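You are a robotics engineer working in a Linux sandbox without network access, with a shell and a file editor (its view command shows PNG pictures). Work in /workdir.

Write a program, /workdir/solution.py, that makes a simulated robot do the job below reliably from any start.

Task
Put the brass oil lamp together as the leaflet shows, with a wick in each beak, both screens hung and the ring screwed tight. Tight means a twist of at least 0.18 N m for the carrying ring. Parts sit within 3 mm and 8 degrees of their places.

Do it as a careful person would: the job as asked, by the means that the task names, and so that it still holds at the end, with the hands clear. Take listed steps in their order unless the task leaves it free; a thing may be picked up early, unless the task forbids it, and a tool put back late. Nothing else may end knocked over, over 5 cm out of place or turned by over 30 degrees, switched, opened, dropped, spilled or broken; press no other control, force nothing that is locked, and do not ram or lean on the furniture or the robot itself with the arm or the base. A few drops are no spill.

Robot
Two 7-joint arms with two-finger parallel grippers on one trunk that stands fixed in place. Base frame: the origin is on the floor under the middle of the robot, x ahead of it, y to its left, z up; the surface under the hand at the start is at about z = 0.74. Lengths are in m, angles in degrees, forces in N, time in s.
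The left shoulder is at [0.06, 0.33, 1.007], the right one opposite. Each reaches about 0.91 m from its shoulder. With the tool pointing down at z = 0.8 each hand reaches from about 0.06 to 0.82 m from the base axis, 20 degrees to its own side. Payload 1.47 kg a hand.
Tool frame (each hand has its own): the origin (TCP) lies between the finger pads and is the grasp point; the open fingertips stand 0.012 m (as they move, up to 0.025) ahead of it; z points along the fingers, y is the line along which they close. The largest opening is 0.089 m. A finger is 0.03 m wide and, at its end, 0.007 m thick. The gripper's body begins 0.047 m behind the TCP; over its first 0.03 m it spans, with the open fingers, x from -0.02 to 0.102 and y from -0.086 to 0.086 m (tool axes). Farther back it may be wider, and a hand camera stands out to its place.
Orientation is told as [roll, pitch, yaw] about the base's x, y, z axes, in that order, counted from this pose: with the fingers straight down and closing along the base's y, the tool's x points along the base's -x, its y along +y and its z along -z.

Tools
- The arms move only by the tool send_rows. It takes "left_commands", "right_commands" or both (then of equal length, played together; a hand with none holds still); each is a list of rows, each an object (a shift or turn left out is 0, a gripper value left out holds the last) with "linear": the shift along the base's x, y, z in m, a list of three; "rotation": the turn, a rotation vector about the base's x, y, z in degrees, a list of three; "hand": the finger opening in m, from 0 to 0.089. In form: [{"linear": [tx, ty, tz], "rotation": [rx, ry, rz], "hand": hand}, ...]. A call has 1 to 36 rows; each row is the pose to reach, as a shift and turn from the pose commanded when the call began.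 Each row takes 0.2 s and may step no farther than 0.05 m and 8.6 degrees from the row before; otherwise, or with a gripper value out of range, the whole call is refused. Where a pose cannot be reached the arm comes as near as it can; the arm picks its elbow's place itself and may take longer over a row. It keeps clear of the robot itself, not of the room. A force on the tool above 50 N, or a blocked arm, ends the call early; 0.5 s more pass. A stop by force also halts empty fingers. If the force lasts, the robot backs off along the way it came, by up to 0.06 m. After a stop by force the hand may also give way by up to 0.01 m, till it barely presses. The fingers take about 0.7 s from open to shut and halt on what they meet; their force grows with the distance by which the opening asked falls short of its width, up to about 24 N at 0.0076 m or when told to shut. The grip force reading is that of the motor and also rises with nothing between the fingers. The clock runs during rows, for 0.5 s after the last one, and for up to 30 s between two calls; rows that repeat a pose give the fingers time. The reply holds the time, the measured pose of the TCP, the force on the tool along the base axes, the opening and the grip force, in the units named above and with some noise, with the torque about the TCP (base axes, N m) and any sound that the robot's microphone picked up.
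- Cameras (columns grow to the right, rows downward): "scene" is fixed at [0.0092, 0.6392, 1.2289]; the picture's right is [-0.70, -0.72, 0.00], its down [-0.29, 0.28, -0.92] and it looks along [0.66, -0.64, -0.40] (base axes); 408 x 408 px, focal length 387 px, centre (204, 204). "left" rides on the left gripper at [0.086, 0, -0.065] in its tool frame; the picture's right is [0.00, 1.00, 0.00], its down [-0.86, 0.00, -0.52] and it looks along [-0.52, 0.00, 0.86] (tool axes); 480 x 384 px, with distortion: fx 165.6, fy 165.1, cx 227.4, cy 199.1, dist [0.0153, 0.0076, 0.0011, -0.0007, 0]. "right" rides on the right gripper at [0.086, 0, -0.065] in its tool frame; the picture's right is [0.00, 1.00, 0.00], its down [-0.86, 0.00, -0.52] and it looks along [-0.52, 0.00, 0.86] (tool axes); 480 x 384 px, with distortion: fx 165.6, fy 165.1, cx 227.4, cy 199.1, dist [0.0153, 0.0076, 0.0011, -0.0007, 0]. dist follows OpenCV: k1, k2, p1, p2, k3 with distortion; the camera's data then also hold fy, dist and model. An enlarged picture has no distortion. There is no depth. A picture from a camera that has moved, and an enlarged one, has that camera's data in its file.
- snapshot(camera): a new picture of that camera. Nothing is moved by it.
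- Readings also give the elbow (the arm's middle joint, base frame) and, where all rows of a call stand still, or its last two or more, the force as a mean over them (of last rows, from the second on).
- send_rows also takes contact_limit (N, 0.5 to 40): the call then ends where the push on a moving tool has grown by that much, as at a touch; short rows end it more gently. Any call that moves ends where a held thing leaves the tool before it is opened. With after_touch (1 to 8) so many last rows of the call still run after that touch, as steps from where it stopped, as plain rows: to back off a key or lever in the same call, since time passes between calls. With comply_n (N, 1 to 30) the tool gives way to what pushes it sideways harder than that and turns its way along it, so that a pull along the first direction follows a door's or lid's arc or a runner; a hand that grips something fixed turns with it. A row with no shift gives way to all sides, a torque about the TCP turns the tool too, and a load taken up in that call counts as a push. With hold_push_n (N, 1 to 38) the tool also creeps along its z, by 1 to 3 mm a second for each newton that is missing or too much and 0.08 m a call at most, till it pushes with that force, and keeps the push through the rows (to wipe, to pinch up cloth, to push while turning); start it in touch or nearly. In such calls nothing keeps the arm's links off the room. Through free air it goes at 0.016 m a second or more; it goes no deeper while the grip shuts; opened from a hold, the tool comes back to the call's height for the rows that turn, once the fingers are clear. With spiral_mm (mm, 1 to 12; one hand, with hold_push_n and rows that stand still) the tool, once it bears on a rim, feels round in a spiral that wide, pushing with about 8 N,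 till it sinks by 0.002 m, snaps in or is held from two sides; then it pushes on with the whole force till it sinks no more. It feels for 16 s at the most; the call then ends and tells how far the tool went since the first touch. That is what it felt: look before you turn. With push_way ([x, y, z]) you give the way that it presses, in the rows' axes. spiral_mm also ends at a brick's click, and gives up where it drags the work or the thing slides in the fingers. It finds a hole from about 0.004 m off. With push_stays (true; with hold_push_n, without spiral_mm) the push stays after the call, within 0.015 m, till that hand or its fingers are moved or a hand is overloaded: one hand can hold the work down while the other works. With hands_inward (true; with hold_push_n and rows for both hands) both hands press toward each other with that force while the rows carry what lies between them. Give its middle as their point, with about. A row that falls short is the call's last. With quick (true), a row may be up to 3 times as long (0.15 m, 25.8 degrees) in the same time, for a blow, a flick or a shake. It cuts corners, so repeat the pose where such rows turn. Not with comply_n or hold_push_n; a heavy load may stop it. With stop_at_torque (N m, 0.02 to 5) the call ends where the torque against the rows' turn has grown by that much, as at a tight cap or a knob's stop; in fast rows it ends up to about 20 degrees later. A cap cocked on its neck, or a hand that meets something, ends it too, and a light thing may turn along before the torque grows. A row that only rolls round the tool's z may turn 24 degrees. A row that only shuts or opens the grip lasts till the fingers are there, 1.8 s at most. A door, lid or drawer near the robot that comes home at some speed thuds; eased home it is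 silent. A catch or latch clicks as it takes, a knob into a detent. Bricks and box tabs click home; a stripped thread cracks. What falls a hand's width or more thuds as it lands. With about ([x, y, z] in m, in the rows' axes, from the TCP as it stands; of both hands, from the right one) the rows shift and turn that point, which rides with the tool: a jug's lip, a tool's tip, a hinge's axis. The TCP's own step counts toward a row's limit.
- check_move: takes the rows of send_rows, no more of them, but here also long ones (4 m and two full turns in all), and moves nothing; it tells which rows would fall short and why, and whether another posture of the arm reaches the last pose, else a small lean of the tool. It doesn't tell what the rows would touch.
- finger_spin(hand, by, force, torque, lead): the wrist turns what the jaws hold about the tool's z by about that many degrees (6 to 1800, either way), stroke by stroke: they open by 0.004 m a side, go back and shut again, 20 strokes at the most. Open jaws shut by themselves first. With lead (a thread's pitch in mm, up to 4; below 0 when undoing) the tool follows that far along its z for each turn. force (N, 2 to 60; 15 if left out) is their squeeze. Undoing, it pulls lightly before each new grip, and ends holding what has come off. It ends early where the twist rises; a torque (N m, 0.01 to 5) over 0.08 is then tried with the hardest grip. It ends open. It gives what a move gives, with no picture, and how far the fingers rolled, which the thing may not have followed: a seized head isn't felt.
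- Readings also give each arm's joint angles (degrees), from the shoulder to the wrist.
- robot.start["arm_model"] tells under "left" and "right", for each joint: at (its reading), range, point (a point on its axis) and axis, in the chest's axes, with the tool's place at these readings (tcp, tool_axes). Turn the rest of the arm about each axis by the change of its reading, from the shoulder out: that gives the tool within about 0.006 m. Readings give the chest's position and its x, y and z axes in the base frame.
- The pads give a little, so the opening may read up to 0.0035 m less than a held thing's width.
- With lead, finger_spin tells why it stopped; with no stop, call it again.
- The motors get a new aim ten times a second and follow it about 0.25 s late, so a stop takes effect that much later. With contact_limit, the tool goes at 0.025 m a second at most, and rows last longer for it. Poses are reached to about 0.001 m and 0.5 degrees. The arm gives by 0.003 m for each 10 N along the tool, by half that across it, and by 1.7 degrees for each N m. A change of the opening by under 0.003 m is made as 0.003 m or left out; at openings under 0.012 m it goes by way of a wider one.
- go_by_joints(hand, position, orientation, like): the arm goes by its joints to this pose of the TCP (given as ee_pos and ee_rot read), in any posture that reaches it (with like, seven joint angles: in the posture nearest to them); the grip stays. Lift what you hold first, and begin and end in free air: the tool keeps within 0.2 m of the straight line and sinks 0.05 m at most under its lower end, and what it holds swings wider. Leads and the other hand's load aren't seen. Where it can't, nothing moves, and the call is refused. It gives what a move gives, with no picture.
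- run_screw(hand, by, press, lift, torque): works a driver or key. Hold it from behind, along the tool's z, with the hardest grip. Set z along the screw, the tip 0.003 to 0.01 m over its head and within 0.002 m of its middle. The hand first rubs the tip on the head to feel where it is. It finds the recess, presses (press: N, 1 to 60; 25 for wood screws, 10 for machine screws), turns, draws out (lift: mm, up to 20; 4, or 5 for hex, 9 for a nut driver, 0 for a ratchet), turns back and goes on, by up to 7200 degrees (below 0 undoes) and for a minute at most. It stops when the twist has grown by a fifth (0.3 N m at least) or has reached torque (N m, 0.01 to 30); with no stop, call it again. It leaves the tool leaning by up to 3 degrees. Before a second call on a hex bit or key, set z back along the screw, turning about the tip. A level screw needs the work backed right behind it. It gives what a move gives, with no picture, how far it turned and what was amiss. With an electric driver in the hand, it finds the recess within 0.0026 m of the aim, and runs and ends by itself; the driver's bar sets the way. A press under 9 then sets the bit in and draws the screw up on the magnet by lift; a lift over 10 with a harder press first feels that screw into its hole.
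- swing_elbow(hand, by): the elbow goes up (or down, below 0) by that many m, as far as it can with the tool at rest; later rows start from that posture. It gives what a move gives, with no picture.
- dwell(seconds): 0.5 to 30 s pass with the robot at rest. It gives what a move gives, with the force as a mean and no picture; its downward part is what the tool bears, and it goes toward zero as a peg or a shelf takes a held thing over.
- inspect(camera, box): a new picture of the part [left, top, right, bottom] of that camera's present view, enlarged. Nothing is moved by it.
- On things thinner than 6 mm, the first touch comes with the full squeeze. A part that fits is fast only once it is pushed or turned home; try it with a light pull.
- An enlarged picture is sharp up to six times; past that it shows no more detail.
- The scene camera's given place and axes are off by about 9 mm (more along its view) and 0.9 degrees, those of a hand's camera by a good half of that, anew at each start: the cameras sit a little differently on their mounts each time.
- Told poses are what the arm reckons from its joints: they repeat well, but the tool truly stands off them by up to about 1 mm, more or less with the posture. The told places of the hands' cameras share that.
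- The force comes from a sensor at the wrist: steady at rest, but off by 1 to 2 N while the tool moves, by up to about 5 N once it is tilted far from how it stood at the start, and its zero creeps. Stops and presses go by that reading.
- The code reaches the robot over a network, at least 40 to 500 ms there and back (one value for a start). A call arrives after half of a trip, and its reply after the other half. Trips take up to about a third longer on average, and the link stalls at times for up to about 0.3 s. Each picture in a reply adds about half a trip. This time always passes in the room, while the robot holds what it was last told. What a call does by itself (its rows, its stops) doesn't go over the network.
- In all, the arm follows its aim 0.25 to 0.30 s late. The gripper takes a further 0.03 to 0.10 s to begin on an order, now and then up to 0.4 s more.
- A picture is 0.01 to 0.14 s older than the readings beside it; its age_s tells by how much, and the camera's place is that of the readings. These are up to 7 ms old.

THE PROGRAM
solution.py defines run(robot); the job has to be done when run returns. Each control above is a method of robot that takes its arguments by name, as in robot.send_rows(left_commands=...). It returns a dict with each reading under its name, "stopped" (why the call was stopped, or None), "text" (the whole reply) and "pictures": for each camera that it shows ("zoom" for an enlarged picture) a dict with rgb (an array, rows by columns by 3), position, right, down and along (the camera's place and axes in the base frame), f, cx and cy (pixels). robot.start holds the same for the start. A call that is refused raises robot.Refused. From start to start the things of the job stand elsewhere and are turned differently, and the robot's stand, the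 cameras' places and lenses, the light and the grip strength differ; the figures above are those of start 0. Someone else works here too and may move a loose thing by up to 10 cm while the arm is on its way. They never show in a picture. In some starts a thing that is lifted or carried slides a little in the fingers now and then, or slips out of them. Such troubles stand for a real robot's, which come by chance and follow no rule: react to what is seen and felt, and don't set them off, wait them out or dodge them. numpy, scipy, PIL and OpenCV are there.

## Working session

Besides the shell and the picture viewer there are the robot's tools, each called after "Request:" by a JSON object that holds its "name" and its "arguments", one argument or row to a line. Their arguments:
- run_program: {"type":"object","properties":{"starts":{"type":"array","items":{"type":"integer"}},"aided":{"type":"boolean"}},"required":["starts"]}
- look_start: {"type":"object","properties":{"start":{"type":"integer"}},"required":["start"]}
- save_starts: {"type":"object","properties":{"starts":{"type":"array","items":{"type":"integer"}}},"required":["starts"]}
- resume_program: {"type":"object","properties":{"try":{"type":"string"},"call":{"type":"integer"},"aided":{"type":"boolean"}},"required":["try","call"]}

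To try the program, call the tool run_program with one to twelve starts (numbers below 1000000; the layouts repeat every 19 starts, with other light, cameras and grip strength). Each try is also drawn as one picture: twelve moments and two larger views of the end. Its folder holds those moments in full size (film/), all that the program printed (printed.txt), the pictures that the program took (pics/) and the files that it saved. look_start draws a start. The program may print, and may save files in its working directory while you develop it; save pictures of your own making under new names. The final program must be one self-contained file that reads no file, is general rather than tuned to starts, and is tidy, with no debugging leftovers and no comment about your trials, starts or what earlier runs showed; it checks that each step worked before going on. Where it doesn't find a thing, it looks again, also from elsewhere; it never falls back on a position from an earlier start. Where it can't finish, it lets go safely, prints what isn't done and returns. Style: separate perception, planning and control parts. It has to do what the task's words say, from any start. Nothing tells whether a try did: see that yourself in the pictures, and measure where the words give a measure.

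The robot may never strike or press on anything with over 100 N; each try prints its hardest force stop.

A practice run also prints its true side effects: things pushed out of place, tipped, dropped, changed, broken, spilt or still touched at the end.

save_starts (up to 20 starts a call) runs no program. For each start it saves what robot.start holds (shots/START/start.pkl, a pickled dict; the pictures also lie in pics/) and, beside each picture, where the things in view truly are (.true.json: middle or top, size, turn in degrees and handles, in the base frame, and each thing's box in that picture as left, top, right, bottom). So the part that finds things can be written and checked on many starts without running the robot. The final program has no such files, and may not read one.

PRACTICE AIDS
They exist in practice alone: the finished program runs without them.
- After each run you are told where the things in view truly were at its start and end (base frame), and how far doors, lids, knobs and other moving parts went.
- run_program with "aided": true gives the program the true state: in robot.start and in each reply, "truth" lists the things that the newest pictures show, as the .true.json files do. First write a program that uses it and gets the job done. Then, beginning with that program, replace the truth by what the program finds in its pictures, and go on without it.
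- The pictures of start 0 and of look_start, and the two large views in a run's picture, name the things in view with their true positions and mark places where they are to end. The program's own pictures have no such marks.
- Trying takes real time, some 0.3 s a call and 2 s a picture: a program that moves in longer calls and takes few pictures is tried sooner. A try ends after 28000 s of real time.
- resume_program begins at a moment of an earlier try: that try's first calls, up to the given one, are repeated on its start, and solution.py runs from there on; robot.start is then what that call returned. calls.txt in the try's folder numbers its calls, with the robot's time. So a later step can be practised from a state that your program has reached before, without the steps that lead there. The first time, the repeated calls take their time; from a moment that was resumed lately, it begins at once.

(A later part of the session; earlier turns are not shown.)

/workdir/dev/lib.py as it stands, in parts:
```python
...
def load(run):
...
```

```bash
cd /workdir && cat dev/xbot.py dev/lib.py dev/truth.py dev/e1.py dev/t1.py mont.py show.py
```

```text
import pickle,time
np.set_printoptions(precision=4,suppress=True,linewidth=200)
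class Tab:
    def __init__(s,**k): s.__dict__.update(k)
MOUNT=np.eye(4); MOUNT[:3,3]=(.0862,0,-.0642); MOUNT[:3,:3]=np.array([[0,1,0],[-.856,0,-.517],[-.517,0,.856]]).T
MOUNT[:3,:3]=Rotation.from_matrix(MOUNT[:3,:3]).as_matrix()
def cam_pose(target,dist,az,el,off=0):
    d=np.array([np.cos(el)*np.cos(az),np.cos(el)*np.sin(az),-np.sin(el)])
    T=spin(Z,az)@spin(Y,el+off-58.87*DEG)@TOOL_DOWN
    return pose(np.array(target)-d*dist-T[:3,:3]@MOUNT[:3,3])@T
class XBot:
    def __init__(s,robot):
        s.r=robot; s.last=robot.start; s.log=[]
        s.ch={h:Chain(robot.start['arm_model'][h],pose(robot.start['chest position'])) for h in('left','right')}
        s.cmd={h:s.tool(h) for h in s.ch}; s.open={h:.089 for h in s.ch}; s.truth=[]; s.skip=None
    def world(s,truth):
        s.truth=truth
        ws=[t for t in truth if t['name']=='wick stand'][0]['centre']
        s.table=Tab(top=.74,right=round((ws[1]-.35)/.05)*.05,back=round((ws[0]-.022)/.05)*.05-.06+.72)
    def find(s,name): return [np.array(t['centre']) for t in s.truth if t['name']==name]
    def space(s,h):
        P=[]
        for t in s.truth:
            if t['name']==s.skip: continue
            c=np.array(t['centre']); z=np.array(t['size'])/2
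            if t['name']=='lamp foot':
                P+=[[c[0],c[1],k,.005] for k in np.arange(.74,.947,.004)]; c=c*(1,1,0)+(0,0,.755); z=np.array([.06,.06,.012])
            if t['tilt']: z=np.array([.03,.03,.015]) if t['name']!='wick holder' else np.array([.017,.017,.008]); c=c+(0,0,.008)
            g=np.stack(np.meshgrid(*[np.linspace(-a,a,int(a/.004)+2) for a in z]),-1).reshape(-1,3)
            P+=np.c_[carry(pose(c)@spin(Z,t['yaw']*DEG),g),np.full(len(g),.002)].tolist()
        P+=[[s.table.back-.27+.55*k,y,.74+k,.02] for k in np.arange(0,.27,.02) for y in s.table.right+np.arange(.04,.58,.02)]
        o='left' if h=='right' else 'right'
        T,L=s.ch[o].spheres(s.q(o))
        return Space(s.ch[h],s.table,np.array(P),np.vstack([L[0],hand_spheres(T)[0],s.ch[o].column()]))
    def q(s,h): return np.radians(s.last[h+'_joint angles'])
    def tool(s,h): return tool_pose(s.last[h+'_ee_pos'],s.last[h+'_ee_rot'])
    def go(s,h,goals,need=.008):
        sp=s.space(h); c=s.ch[h]; B=hand_boxes(s.open[h]); goals=np.array(goals).reshape(-1,4,4)
        q,i=c.postures(goals); q2,ok=c.track(np.tile(s.q(h),(len(goals),1)),goals,16); ok&=c.slack(q2)>0
        q=np.vstack([q,q2[ok]]); i=np.r_[i,np.flatnonzero(ok)]
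        if not len(q): print('unreachable',goals[0][:3,3]); return False
        hg=sp.hand_gap(goals,B)[i]; ag=sp.arm_gap(q)
        cost=effort(s.q(h),q)*.5+abs(q[:,4])*.5+np.maximum(0,.4-c.slack(q))*3+(.03-ag)*30+i*.3
        for k in [k for k in np.argsort(cost) if hg[k]>need and ag[k]>0][:3]:
            way=plan_travel(sp,s.q(h),q[k],B)
            if way is None: continue
            for w in way:
                T=c.forward(w)[0][0]
                try: s.last=s.r.go_by_joints(hand=h,position=T[:3,3].tolist(),orientation=tool_angles(T).tolist(),like=np.degrees(w).tolist())
                except s.r.Refused as e: print('REFUSED',e,np.degrees(s.q(h)),np.degrees(w)); break
                s.cmd[h]=T
                if s.last['stopped'] or abs(s.q(h)-w).max()>.3: print('GO',s.last['stopped'],np.degrees(s.q(h)-w),np.degrees(w))
            else: return True
        print('no way',goals[0][:3,3],hg.max(),ag.max()); return False
    def line(s,h,T=None,hand=None,step=.03,ang=8,hold=0,**kw):
        a=s.cmd[h]; T=a if T is None else T
        W=straight_way(a,T,step,ang*DEG)+[T]*hold
        rows=[dict(linear=(w[:3,3]-a[:3,3]).tolist(),rotation=np.degrees(turn_between(a,w)).tolist(),**({} if hand is None else {'hand':hand})) for w in W]
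        s.last=s.r.send_rows(**{h+'_commands':rows},**kw); s.cmd[h]=T
        if hand is not None: s.open[h]=hand
        if s.last['stopped'] or norm(s.tool(h)[:3,3]-T[:3,3])>.003: print('LINE',s.last['stopped'],s.tool(h)[:3,3]-T[:3,3]); s.cmd[h]=s.tool(h)
        return s.last
    def shot(s,h,box,name=None):
        r=s.r.inspect(camera=h,box=[int(round(b)) for b in box]); z=r['pictures']['zoom']
        s.log.append(dict(name=name,hand=h,pic=z,tool=s.tool(h),gap=s.last[h+'_finger_gap'],q=s.q(h),truth=r.get('truth'),box=box))
        if name: cv2.imwrite(name+'.png',z['rgb'][::-1,::-1,::-1])
    def zoom(s,h,P,half,name=None,cam=None):
        q=carry(inverse(s.tool(h)@MOUNT),P); u=227.4+165.6*q[0]/q[2]; v=199.1+165.1*q[1]/q[2]
        w=max(half/q[2]*165.6*1.25,40); hh=w*.8
        u=np.clip(u,w,480-w); v=np.clip(v,hh,384-hh)
        s.shot(h,[u-w,v-hh,u+w,v+hh],name)
    def view(s,h,name,P,half,d,az,el,spread=(0,)):
        if s.go(h,[cam_pose(P,d,(az+k)*DEG,el*DEG) for k in spread]): s.zoom(h,P,half,name)
    def save(s): pickle.dump(s.log,open('log.pkl','wb'))
import pickle,re,time,sys,glob,os
os.chdir('/workdir')
for f in ['a_geometry','b_shapes','c_vision','d_kinematics']: exec(open(f'src/{f}.py').read())
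np.set_printoptions(precision=2,suppress=True,linewidth=200)
NOM=np.eye(4); NOM[:3,3]=(.0862,0,-.0642); NOM[:3,:3]=Rotation.from_matrix(np.array([[0,1,0],[-.856,0,-.517],[-.517,0,.856]]).T).as_matrix()
def load(run):
    L=pickle.load(open(f'runs/{run}/log.pkl','rb')); s=int(run.split('start')[1])
    st=pickle.load(open(f'shots/{s%19}/start.pkl','rb')); cams={}
    for h in('left','right'):
        E=[e for e in L if e['hand']==h]
        if not E: continue
        cams[h]=Camera(E[0]['pic'],E[0]['tool'])
        px=np.vstack([e['pic']['rgb'][::8,::8].reshape(-1,3) for e in E]).astype(float)+1
        r=px[:,1]/px[:,2]; px=px[(r>1.12)&(r<1.5)&(px[:,1]>70)&(px[:,0]/px[:,1]<1.3)]
        cams[h].table_colour=np.median(px/px[:,1:2],axis=0)*np.median(px[:,1])
    V=[]
    for e in L:
        v=View(e['pic'],cams[e['hand']],e['gap']); v.name=e['name']; v.e=e; V.append(v)
    return V,cams
def overlay(v,things,scene=None,reach=3,flip=True,scale=1):
    im=cv2.resize(v.rgb,None,fx=scale,fy=scale,interpolation=cv2.INTER_CUBIC)
    for t in things:
        e=trace(t,v,*surroundings(t,v,scene or things),spacing=3)
        if e is None: continue
        seek(e,v,t.shape.colour,reach)
        for p,o,w in zip(e.pixels,e.offsets,e.weights):
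            q=np.round((p+.5)*scale-.5).astype(int); im[q[1]:q[1]+scale,q[0]:q[0]+scale]=(0,255,0) if w>.5 and abs(o)<1.5 else (255,0,255)
    return im[::-1,::-1] if flip else im
def sheet(ims,cols,out='v/a.png'):
    ims=list(ims); ims+=[ims[0]*0]*(-len(ims)%cols)
    cv2.imwrite(out,np.vstack([np.hstack(ims[i:i+cols]) for i in range(0,len(ims),cols)])[...,::-1])
import json
def truth(s):
    T={}
    for c in ['scene','left','right']:
        for t in json.load(open(f'/workdir/shots/{s%19}/pics/000_{c}.true.json'))['things']: T[(t['name'],tuple(t['centre']))]={k:t[k] for k in('name','centre','size','yaw','tilt')}
    return [t for t in T.values()]
def run(robot):
    b=XBot(robot); T=robot.start['truth']
    b.truth=[]; b.table=Tab(top=.74,right=min(-.55,robot.start['right_elbow'][1]-.12),back=.9)
    b.go('left',[tool_pose([.40,.22,1.12],[0,0,y]) for y in(0,10)])
    b.go('right',[tool_pose([.40,-.22,1.12],[0,0,y]) for y in(0,-10)])
    r=robot.inspect(camera='right',box=[0,0,480,384]); 
    b.shot('left',[0,0,480,384]); b.shot('right',[0,0,480,384])
    U={}
    for t in T+b.log[0]['truth']+b.log[1]['truth']: U[t['name'],tuple(t['centre'])]=t
    b.world([t for t in U.values() if t['name']!='leaflet'])
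    x0=b.table.back-.72; y0=b.table.right
    for h,y,s in(('left',y0+.86,1),('right',y0+.38,-1)):
        for x,yaw,el in((x0+.02,0,58),(x0+.24,15,48),(x0+.47,170,66),(x0+.30,180,59)):
            G=[]
            for dy in (0,10,20):
              for back in(0,.04,.08):
                T=spin(Z,s*(yaw+dy)*DEG)@spin(Y,(el-58.87)*DEG)@TOOL_DOWN
                G.append(pose(np.array([x-back,y,1.125])-T[:3,:3]@MOUNT[:3,3])@T)
            if b.go(h,G):
                b.shot(h,[27,70,227,230]); b.shot(h,[227,70,427,230])
        b.go(h,tool_pose([.32,s*.4,1.1],[0,0,180]))
    b.save()
exec(open('/workdir/dev/lib.py').read())
def p(v,n=None): return v
exec(open('dev/models.txt').read())
exec(open('dev/truth.py').read())
NAMES={'lamp foot':FOOT,'lamp baluster':BALUSTER,'drip dish':DISH,'brass bead':BEAD,'oil font':FONT,'wick holder':WICK,'domed cover':COVER,'screen arm':ARM,'wick stand':STAND,'screen rest':REST}
for run in ['010_start0','010_start4','010_start5','010_start6']:
    V,cams=load(run); V=V[2:]
    print([ (inverse(v.e['tool'])@v.told)[:3,3]*1000 for v in V[::4]])
    T=[t for t in truth(int(run.split('start')[1])) if t['name'] in NAMES and not t['tilt']]
    th=[Thing(t['name'],NAMES[t['name']],pose((*t['centre'][:2],.74))@spin(Z,t['yaw']*DEG),UPRIGHT) for t in T]
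    t0=time.time(); fit(th,V,th,(12,9,6,4,2,1.5,1,1),list(cams.values())); print(time.time()-t0)
    for h,c in cams.items(): print(h,c.correction[:3,3]*1000,np.degrees(turn_between(np.eye(4),c.correction)))
    print([(a.name.split()[1],np.round((a.frame[:2,3]-t['centre'][:2])*1000,1).tolist(),round(a.support,2)) for a,t in zip(th,T)])
    if run=='010_start0': sheet([overlay(V[i],th) for i in(0,2,5,9,13,15)],3)
import sys
from PIL import Image
def mont(files,out,cols,scale=1):
    ims=[Image.open(f).convert('RGB') for f in files]
    ims=[i.resize((int(i.width*scale),int(i.height*scale)),Image.LANCZOS) for i in ims]
    w=max(i.width for i in ims);h=max(i.height for i in ims)
    rows=(len(ims)+cols-1)//cols
    M=Image.new('RGB',(w*cols,h*rows))
    for k,i in enumerate(ims): M.paste(i,((k%cols)*w,(k//cols)*h))
    M.save(out)
if __name__=='__main__':
    mont(sys.argv[4:],sys.argv[1],int(sys.argv[2]),float(sys.argv[3]))
import json,sys
for s in range(19):
    T={}
    for c in ['scene','left','right']:
        for t in json.load(open(f'shots/{s}/pics/000_{c}.true.json'))['things']:
            T[(t['name'],tuple(t['centre']))]=t
    print('== start',s,len(T))
    for k in sorted(T):
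        t=T[k]; print('  ',t['name'],t['centre'],t['size'],t['yaw'],t['tilt'],{a:b for a,b in t.items() if a not in('name','centre','size','yaw','tilt','foot_top_z','box')} or '')
```

View /workdir/start0/pics/000_scene.png

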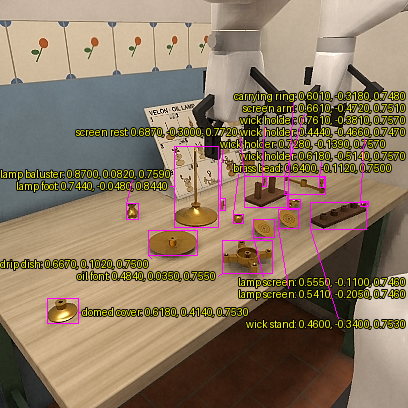

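```bash
cd /workdir && ls v runs/*/ | head -120; python3 show.py | head -42; cat shots/0/pics/000_scene.true.json | head -60
```

```text
runs/002_start0/:
calls.txt
film
film.png
pics
printed.txt
solution.py

runs/003_start5/:
calls.txt
film
film.png
pics
printed.txt
solution.py

runs/004_start5/:
c00.png
c01.png
c02.png
c03.png
c04.png
c05.png
c06.png
c07.png
c08.png
c09.png
c10.png
c11.png
calls.txt
film
film.png
pics
printed.txt
solution.py

runs/005_start5/:
arm0.png
arm1.png
armend0.png
armend1.png
armend2.png
armhub0.png
armhub1.png
bal0.png
bal1.png
bead0.png
bead1.png
calls.txt
cover0.png
cover1.png
dish0.png
dish1.png
film
film.png
font0.png
font1.png
font2.png
foot0.png
log.pkl
pics
printed.txt
rest0.png
rest1.png
ring0.png
ring1.png
ring2.png
ring3.png
scrA0.png
scrA1.png
scrA2.png
scrA3.png
scrB0.png
scrB1.png
scrB2.png
scrB3.png
solution.py
stand0.png
stand1.png
tip0.png
tip1.png
tip2.png
wick0.png
wick1.png

runs/006_start1/:
D.pkl
calls.txt
film
film.png
pics
printed.txt
solution.py

runs/007_start9/:
film
film.png
pics
printed.txt
solution.py

runs/008_start9/:
calls.txt
film
film.png
g0_20.png
g0_89.png
g90_20.png
g90_89.png
log.pkl
pics
printed.txt
solution.py
w0_20.png
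w0_89.png
w90_20.png
w90_89.png

runs/009_start13/:
bal0.png
== start 0 16
   brass bead [0.64, -0.112, 0.75] [0.027, 0.027, 0.02] 13.0 0 
   carrying ring [0.601, -0.318, 0.748] [0.045, 0.024, 0.059] 21.0 100 
   domed cover [0.618, 0.414, 0.753] [0.054, 0.054, 0.026] -74.0 0 
   drip dish [0.667, 0.102, 0.75] [0.12, 0.12, 0.02] -98.0 0 
   lamp baluster [0.87, 0.082, 0.759] [0.034, 0.034, 0.038] 124.0 0 
   lamp foot [0.744, -0.048, 0.844] [0.124, 0.124, 0.209] -88.0 0 
   lamp screen [0.541, -0.205, 0.746] [0.019, 0.048, 0.068] 154.0 67 
   lamp screen [0.555, -0.11, 0.746] [0.019, 0.048, 0.068] 170.0 67 
   oil font [0.484, 0.035, 0.755] [0.116, 0.116, 0.03] 56.0 0 
   screen arm [0.661, -0.472, 0.751] [0.159, 0.021, 0.022] 175.0 0 
   screen rest [0.687, -0.3, 0.772] [0.14, 0.07, 0.064] -90.0 0 
   wick holder [0.444, -0.466, 0.747] [0.015, 0.015, 0.034] 17.0 97 
   wick holder [0.618, -0.514, 0.757] [0.015, 0.015, 0.034] -165.0 0 
   wick holder [0.728, -0.139, 0.757] [0.015, 0.015, 0.034] -88.0 0 
   wick holder [0.761, -0.381, 0.757] [0.015, 0.015, 0.034] -130.0 0 
   wick stand [0.46, -0.34, 0.753] [0.19, 0.05, 0.026] -99.0 0 
== start 1 16
   brass bead [0.446, 0.053, 0.75] [0.027, 0.027, 0.02] 145.0 0 
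   carrying ring [0.593, -0.539, 0.748] [0.045, 0.024, 0.059] -72.0 100 
   domed cover [0.684, 0.181, 0.753] [0.054, 0.054, 0.026] 94.0 0 
   drip dish [0.621, 0.05, 0.75] [0.12, 0.12, 0.02] -101.0 0 
   lamp baluster [0.516, 0.337, 0.759] [0.034, 0.034, 0.038] 121.0 0 
   lamp foot [0.65, -0.189, 0.844] [0.124, 0.124, 0.209] -1.0 0 
   lamp screen [0.443, -0.27, 0.746] [0.019, 0.048, 0.068] 113.0 67 
   lamp screen [0.676, -0.059, 0.746] [0.019, 0.048, 0.068] 133.0 67 
   oil font [0.398, 0.169, 0.755] [0.116, 0.116, 0.03] 93.0 0 
   screen arm [0.465, -0.184, 0.751] [0.159, 0.021, 0.022] 98.0 0 
   screen rest [0.557, -0.384, 0.772] [0.14, 0.07, 0.064] -105.0 0 
   wick holder [0.364, -0.258, 0.757] [0.015, 0.015, 0.034] 177.0 0 
   wick holder [0.394, -0.286, 0.747] [0.015, 0.015, 0.034] -128.0 97 
   wick holder [0.494, -0.036, 0.757] [0.015, 0.015, 0.034] -113.0 0 
   wick holder [0.536, -0.586, 0.757] [0.015, 0.015, 0.034] -89.0 0 
   wick stand [0.372, -0.4, 0.753] [0.19, 0.05, 0.026] -90.0 0 
== start 2 16
   brass bead [0.473, 0.254, 0.75] [0.027, 0.027, 0.02] 94.0 0 
   carrying ring [0.554, -0.248, 0.748] [0.045, 0.024, 0.059] -169.0 100 
   domed cover [0.744, 0.127, 0.753] [0.054, 0.054, 0.026] -52.0 0 
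   drip dish [0.528, 0.037, 0.75] [0.12, 0.12, 0.02] -13.0 0 
   lamp baluster [0.415, 0.134, 0.759] [0.034, 0.034, 0.038] -92.0 0 
   lamp foot [0.719, -0.074, 0.844] [0.124, 0.124, 0.209] 151.0 0 
   lamp screen [0.392, -0.067, 0.746] [0.019, 0.048, 0.068] -109.0 67 
{"time_s": 0.0, "things": [{"name": "lamp foot", "centre": [0.744, -0.048, 0.844], "size": [0.124, 0.124, 0.209], "yaw": -88.0, "tilt": 0, "foot_top_z": [0.74, 0.949], "box": [174, 146, 218, 227]}, {"name": "lamp baluster", "centre": [0.87, 0.082, 0.759], "size": [0.034, 0.034, 0.038], "yaw": 124.0, "tilt": 0, "foot_top_z": [0.74, 0.778], "box": [126, 203, 138, 219]}, {"name": "drip dish", "centre": [0.667, 0.102, 0.75], "size": [0.12, 0.12, 0.02], "yaw": -98.0, "tilt": 0, "foot_top_z": [0.74, 0.76], "box": [148, 230, 197, 255]}, {"name": "brass bead", "centre": [0.64, -0.112, 0.75], "size": [0.027, 0.027, 0.02], "yaw": 13.0, "tilt": 0, "foot_top_z": [0.74, 0.76], "box": [233, 214, 243, 223]}, {"name": "oil font", "centre": [0.484, 0.035, 0.755], "size": [0.116, 0.116, 0.03], "yaw": 56.0, "tilt": 0, "foot_top_z": [0.74, 0.77], "box": [222, 240, 272, 273]}, {"name": "wick holder", "centre": [0.618, -0.514, 0.757], "size": [0.015, 0.015, 0.034], "yaw": -165.0, "tilt": 0, "foot_top_z": [0.74, 0.774], "box": [319, 177, 324, 187]}, {"name": "wick holder", "centre": [0.728, -0.139, 0.757], "size": [0.015, 0.015, 0.034], "yaw": -88.0, "tilt": 0, "foot_top_z": [0.74, 0.774], "box": [220, 198, 225, 210]}, {"name": "wick holder", "centre": [0.444, -0.466, 0.747], "size": [0.015, 0.015, 0.034], "yaw": 17.0, "tilt": 97, "foot_top_z": [0.736, 0.758], "box": [360, 201, 368, 206]}, {"name": "wick holder", "centre": [0.761, -0.381, 0.757], "size": [0.015, 0.015, 0.034], "yaw": -130.0, "tilt": 0, "foot_top_z": [0.74, 0.774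], "box": [262, 176, 266, 186]}, {"name": "domed cover", "centre": [0.618, 0.414, 0.753], "size": [0.054, 0.054, 0.026], "yaw": -74.0, "tilt": 0, "foot_top_z": [0.74, 0.766], "box": [47, 298, 78, 323]}, {"name": "screen arm", "centre": [0.661, -0.472, 0.751], "size": [0.159, 0.021, 0.022], "yaw": 175.0, "tilt": 0, "foot_top_z": [0.74, 0.762], "box": [284, 176, 325, 194]}, {"name": "lamp screen", "centre": [0.555, -0.11, 0.746], "size": [0.019, 0.048, 0.068], "yaw": 170.0, "tilt": 67, "foot_top_z": [0.724, 0.768], "box": [253, 219, 274, 237]}, {"name": "lamp screen", "centre": [0.541, -0.205, 0.746], "size": [0.019, 0.048, 0.068], "yaw": 154.0, "tilt": 67, "foot_top_z": [0.724, 0.768], "box": [278, 209, 298, 228]}, {"name": "carrying ring", "centre": [0.601, -0.318, 0.748], "size": [0.045, 0.024, 0.059], "yaw": 21.0, "tilt": 100, "foot_top_z": [0.731, 0.765], "box": [287, 199, 300, 208]}, {"name": "wick stand", "centre": [0.46, -0.34, 0.753], "size": [0.19, 0.05, 0.026], "yaw": -99.0, "tilt": 0, "foot_top_z": [0.74, 0.766], "box": [310, 202, 366, 229]}, {"name": "screen rest", "centre": [0.687, -0.3, 0.772], "size": [0.14, 0.07, 0.064], "yaw": -90.0, "tilt": 0, "foot_top_z": [0.74, 0.804], "box": [244, 176, 288, 207]}]}Traceback (most recent call last):
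  File "/workdir/show.py", line 9, in <module>
    t=T[k]; print('  ',t['name'],t['centre'],t['size'],t['yaw'],t['tilt'],{a:b for a,b in t.items() if a not in('name','centre','size','yaw','tilt','foot_top_z','box')} or '')
            ~~~~~^^^^^^^^^^^^^^^^^^^^^^^^^^^^^^^^^^^^^^^^^^^^^^^^^^^^^^^^^^^^^^^^^^^^^^^^^^^^^^^^^^^^^^^^^^^^^^^^^^^^^^^^^^^^^^^^^^^^^^^^^^^^^^^^^^^^^^^^^^^^^^^^^^^^^^^^^^^^^^
BrokenPipeError: [Errno 32] Broken pipe
```

```bash
cd /workdir && R=runs/005_start5 && python3 mont.py v/a.png 4 0.8 $R/scrA0.png $R/scrA1.png $R/scrA2.png $R/scrA3.png $R/scrB0.png $R/scrB1.png $R/scrB2.png $R/scrB3.png $R/armend0.png $R/armend1.png $R/armend2.png $R/armhub0.png $R/ring0.png $R/ring1.png $R/ring2.png $R/ring3.png; ls runs/009_start13; R=runs/009_start13; python3 mont.py v/b.png 4 0.8 $R/font*.png $R/dish*.png $R/cover*.png $R/wick*.png $R/foot*.png $R/tip*.png $R/bead*.png
```

```text
bal0.png
bal1.png
bal2.png
bead0.png
bead1.png
bead2.png
calls.txt
cover0.png
cover1.png
cover2.png
dish0.png
dish1.png
dish2.png
film
film.png
font0.png
font1.png
font2.png
font3.png
foot0.png
foot1.png
log.pkl
pics
printed.txt
solution.py
tip1.png
tip2.png
tip3.png
wick0.png
wick1.png
```

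View /workdir/v/a.png

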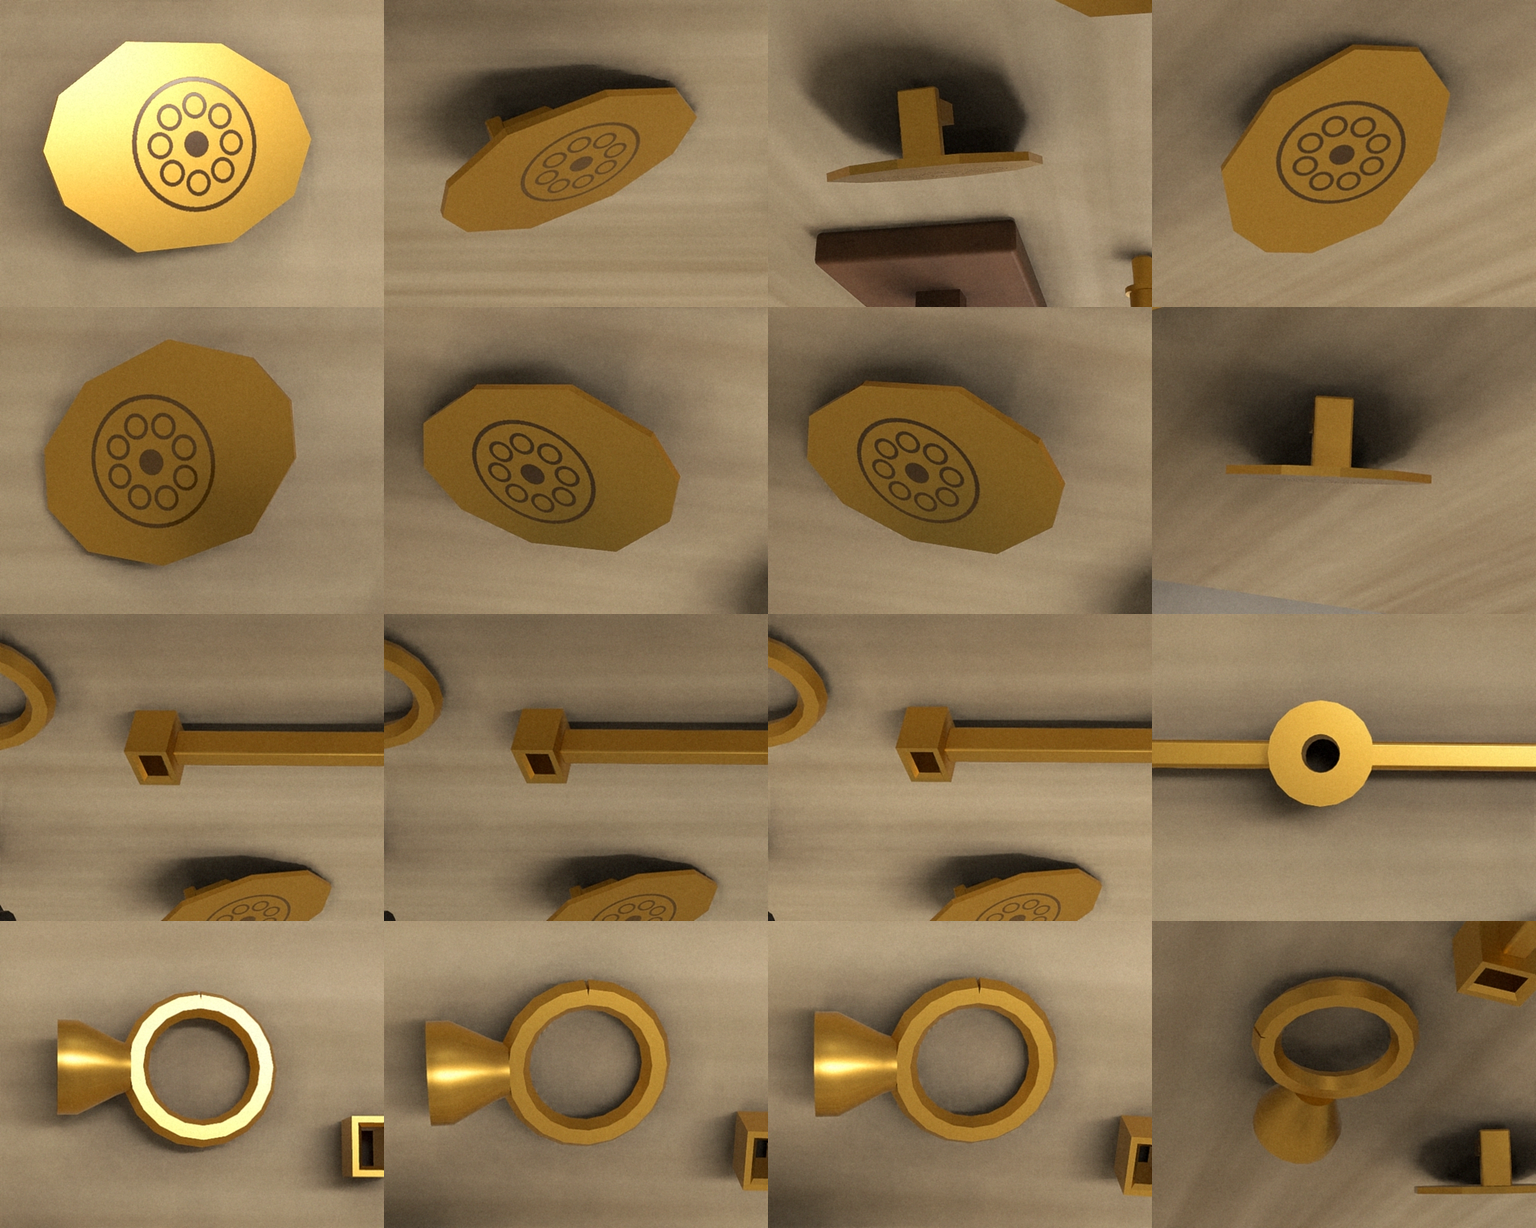

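View /workdir/v/b.png

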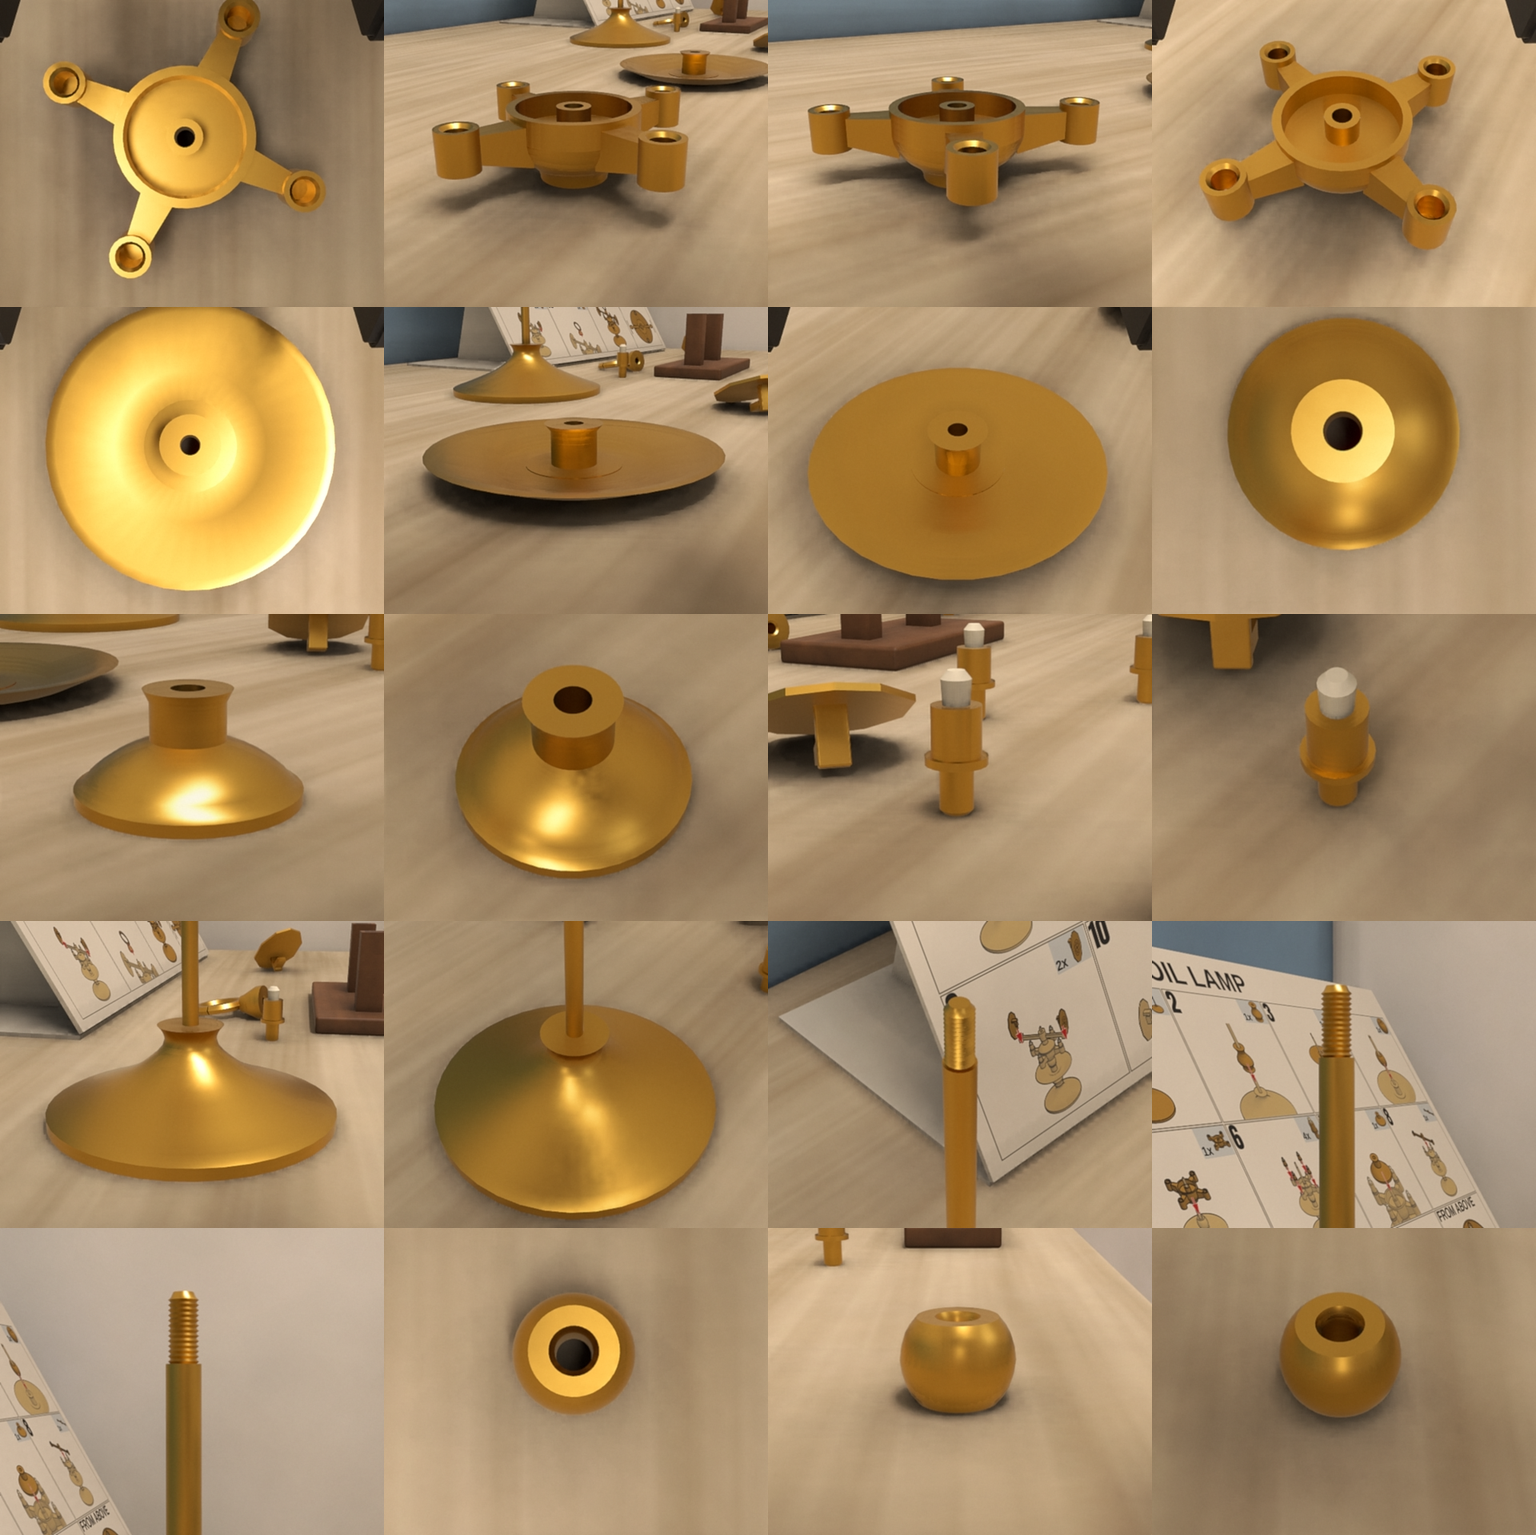

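```bash
cd /workdir && python3 - <<'E'
import pickle
L=pickle.load(open('runs/005_start5/log.pkl','rb'))
print(type(L),len(L)); e=L[0] if isinstance(L,list) else list(L.items())[0]
print({k:(type(v) if k in('pic','truth') else v) for k,v in e.items()} if isinstance(e,dict) else [type(x) for x in e])
print([ (x['name'],x['hand']) for x in L] if isinstance(e,dict) else '')
L=pickle.load(open('runs/009_start13/log.pkl','rb')); print([(x['name'],x['hand']) for x in L])
E
python3 show.py | awk '/== start 5 /,/== start 7 /' | cut -c1-90; python3 show.py | awk '/== start 13 /,/== start 14 /' | cut -c1-90; R=runs/005_start5; python3 mont.py v/a.png 4 0.8 $R/rest*.png $R/stand*.png $R/bal*.png $R/arm0.png $R/arm1.png
```

```text
<class 'list'> 40
{'name': 'arm0', 'hand': 'right', 'pic': <class 'dict'>, 'pose': (array([ 0.4112, -0.2239,  0.8515]), array([[-0.85535905, -0.00349065, -0.51802385],
       [-0.00298578,  0.99999391, -0.00180825],
       [ 0.51802701,  0.        , -0.85536426]])), 'truth': <class 'list'>}
[('arm0', 'right'), ('arm1', 'right'), ('armend0', 'right'), ('armend1', 'right'), ('armend2', 'right'), ('armhub0', 'right'), ('armhub1', 'right'), ('ring0', 'right'), ('ring1', 'right'), ('ring2', 'right'), ('ring3', 'right'), ('scrA0', 'right'), ('scrA1', 'right'), ('scrA2', 'right'), ('scrA3', 'right'), ('scrB0', 'right'), ('scrB1', 'right'), ('scrB2', 'right'), ('scrB3', 'right'), ('wick0', 'right'), ('wick1', 'right'), ('rest0', 'right'), ('rest1', 'right'), ('stand0', 'right'), ('stand1', 'right'), ('bal0', 'left'), ('bal1', 'left'), ('bead0', 'left'), ('bead1', 'left'), ('dish0', 'left'), ('dish1', 'left'), ('font0', 'left'), ('font1', 'left'), ('font2', 'left'), ('cover0', 'left'), ('cover1', 'left'), ('tip0', 'left'), ('tip1', 'left'), ('tip2', 'left'), ('foot0',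 'left')]
[('font0', 'left'), ('font1', 'left'), ('font2', 'left'), ('font3', 'left'), ('dish0', 'left'), ('dish1', 'left'), ('dish2', 'left'), ('cover0', 'left'), ('cover1', 'left'), ('cover2', 'left'), ('bal0', 'left'), ('bal1', 'left'), ('bal2', 'left'), ('bead0', 'left'), ('bead1', 'left'), ('bead2', 'left'), ('tip1', 'left'), ('tip2', 'left'), ('tip3', 'left'), ('foot0', 'left'), ('foot1', 'left'), ('wick0', 'left'), ('wick1', 'left')]
== start 5 16
   brass bead [0.227, 0.198, 0.75] [0.027, 0.027, 0.02] 157.0 0 
   carrying ring [0.35, -0.348, 0.748] [0.045, 0.024, 0.059] -179.0 100 
   domed cover [0.626, 0.225, 0.753] [0.054, 0.054, 0.026] 94.0 0 
   drip dish [0.347, 0.248, 0.75] [0.12, 0.12, 0.02] 25.0 0 
   lamp baluster [0.389, 0.017, 0.759] [0.034, 0.034, 0.038] 150.0 0 
   lamp foot [0.502, 0.061, 0.844] [0.124, 0.124, 0.209] -177.0 0 
   lamp screen [0.42, -0.392, 0.746] [0.019, 0.048, 0.068] -67.0 67 
   lamp screen [0.461, -0.295, 0.746] [0.019, 0.048, 0.068] 93.0 67 
   leaflet [0.727, -0.194, 0.873] [0.42, 0.193, 0.265] -90.0 0 
   oil font [0.339, 0.436, 0.755] [0.116, 0.116, 0.03] -112.0 0 
   screen arm [0.371, -0.224, 0.751] [0.159, 0.021, 0.022] -90.0 0 
   screen rest [0.487, -0.15, 0.772] [0.14, 0.07, 0.064] -90.0 0 
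   wick holder [0.21, 0.111, 0.757] [0.015, 0.015, 0.034] 107.0 0 
   wick holder [0.339, -0.063, 0.757] [0.015, 0.015, 0.034] 28.0 0 
   wick holder [0.41, -0.169, 0.757] [0.015, 0.015, 0.034] -102.0 0 
   wick stand [0.272, -0.2, 0.753] [0.19, 0.05, 0.026] -90.0 0 
== start 6 16
   brass bead [0.435, 0.003, 0.75] [0.027, 0.027, 0.02] 138.0 0 
   carrying ring [0.393, -0.257, 0.748] [0.045, 0.024, 0.059] -102.0 100 
   domed cover [0.629, 0.152, 0.753] [0.054, 0.054, 0.026] 59.0 0 
   drip dish [0.756, -0.015, 0.75] [0.12, 0.12, 0.02] -171.0 0 
   lamp baluster [0.597, 0.03, 0.759] [0.034, 0.034, 0.038] 35.0 0 
   lamp foot [0.566, -0.114, 0.844] [0.124, 0.124, 0.209] 144.0 0 
   lamp screen [0.417, -0.282, 0.748] [0.019, 0.048, 0.068] -45.0 75 
   lamp screen [0.576, -0.252, 0.746] [0.019, 0.048, 0.068] 86.0 67 
   oil font [0.416, 0.215, 0.755] [0.116, 0.116, 0.03] 113.0 0 
   screen arm [0.41, -0.13, 0.751] [0.159, 0.021, 0.022] 64.0 0 
   screen rest [0.587, -0.35, 0.772] [0.14, 0.07, 0.064] -90.0 0 
   wick holder [0.38, -0.561, 0.757] [0.015, 0.015, 0.034] -38.0 0 
   wick holder [0.498, -0.587, 0.757] [0.015, 0.015, 0.034] 179.0 0 
   wick holder [0.515, -0.241, 0.757] [0.015, 0.015, 0.034] 145.0 0 
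   wick holder [0.546, -0.493, 0.757] [0.015, 0.015, 0.034] -54.0 0 
   wick stand [0.372, -0.401, 0.753] [0.19, 0.05, 0.026] -90.0 0 
== start 7 16
== start 13 16
   brass bead [0.419, 0.026, 0.75] [0.027, 0.027, 0.02] 141.0 0 
   carrying ring [0.735, -0.229, 0.748] [0.045, 0.024, 0.059] 72.0 100 
   domed cover [0.432, 0.168, 0.753] [0.054, 0.054, 0.026] 20.0 0 
   drip dish [0.581, 0.141, 0.75] [0.12, 0.12, 0.02] -20.0 0 
   lamp baluster [0.46, 0.252, 0.759] [0.034, 0.034, 0.038] 131.0 0 
   lamp foot [0.728, -0.033, 0.844] [0.124, 0.124, 0.209] 2.0 0 
   lamp screen [0.542, -0.033, 0.746] [0.019, 0.048, 0.068] -51.0 67 
   lamp screen [0.703, -0.447, 0.758] [0.019, 0.048, 0.068] -61.0 133 
   oil font [0.562, 0.368, 0.755] [0.116, 0.116, 0.03] -115.0 0 
   screen arm [0.461, -0.497, 0.751] [0.159, 0.021, 0.022] 172.0 0 
   screen rest [0.637, -0.25, 0.772] [0.14, 0.07, 0.064] -90.0 0 
   wick holder [0.476, -0.157, 0.757] [0.015, 0.015, 0.034] -149.0 0 
   wick holder [0.489, -0.008, 0.757] [0.015, 0.015, 0.034] 73.0 0 
   wick holder [0.526, -0.101, 0.757] [0.015, 0.015, 0.034] 39.0 0 
   wick holder [0.699, -0.162, 0.757] [0.015, 0.015, 0.034] 161.0 0 
   wick stand [0.422, -0.3, 0.753] [0.19, 0.05, 0.026] -90.0 0 
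== start 14 16
```

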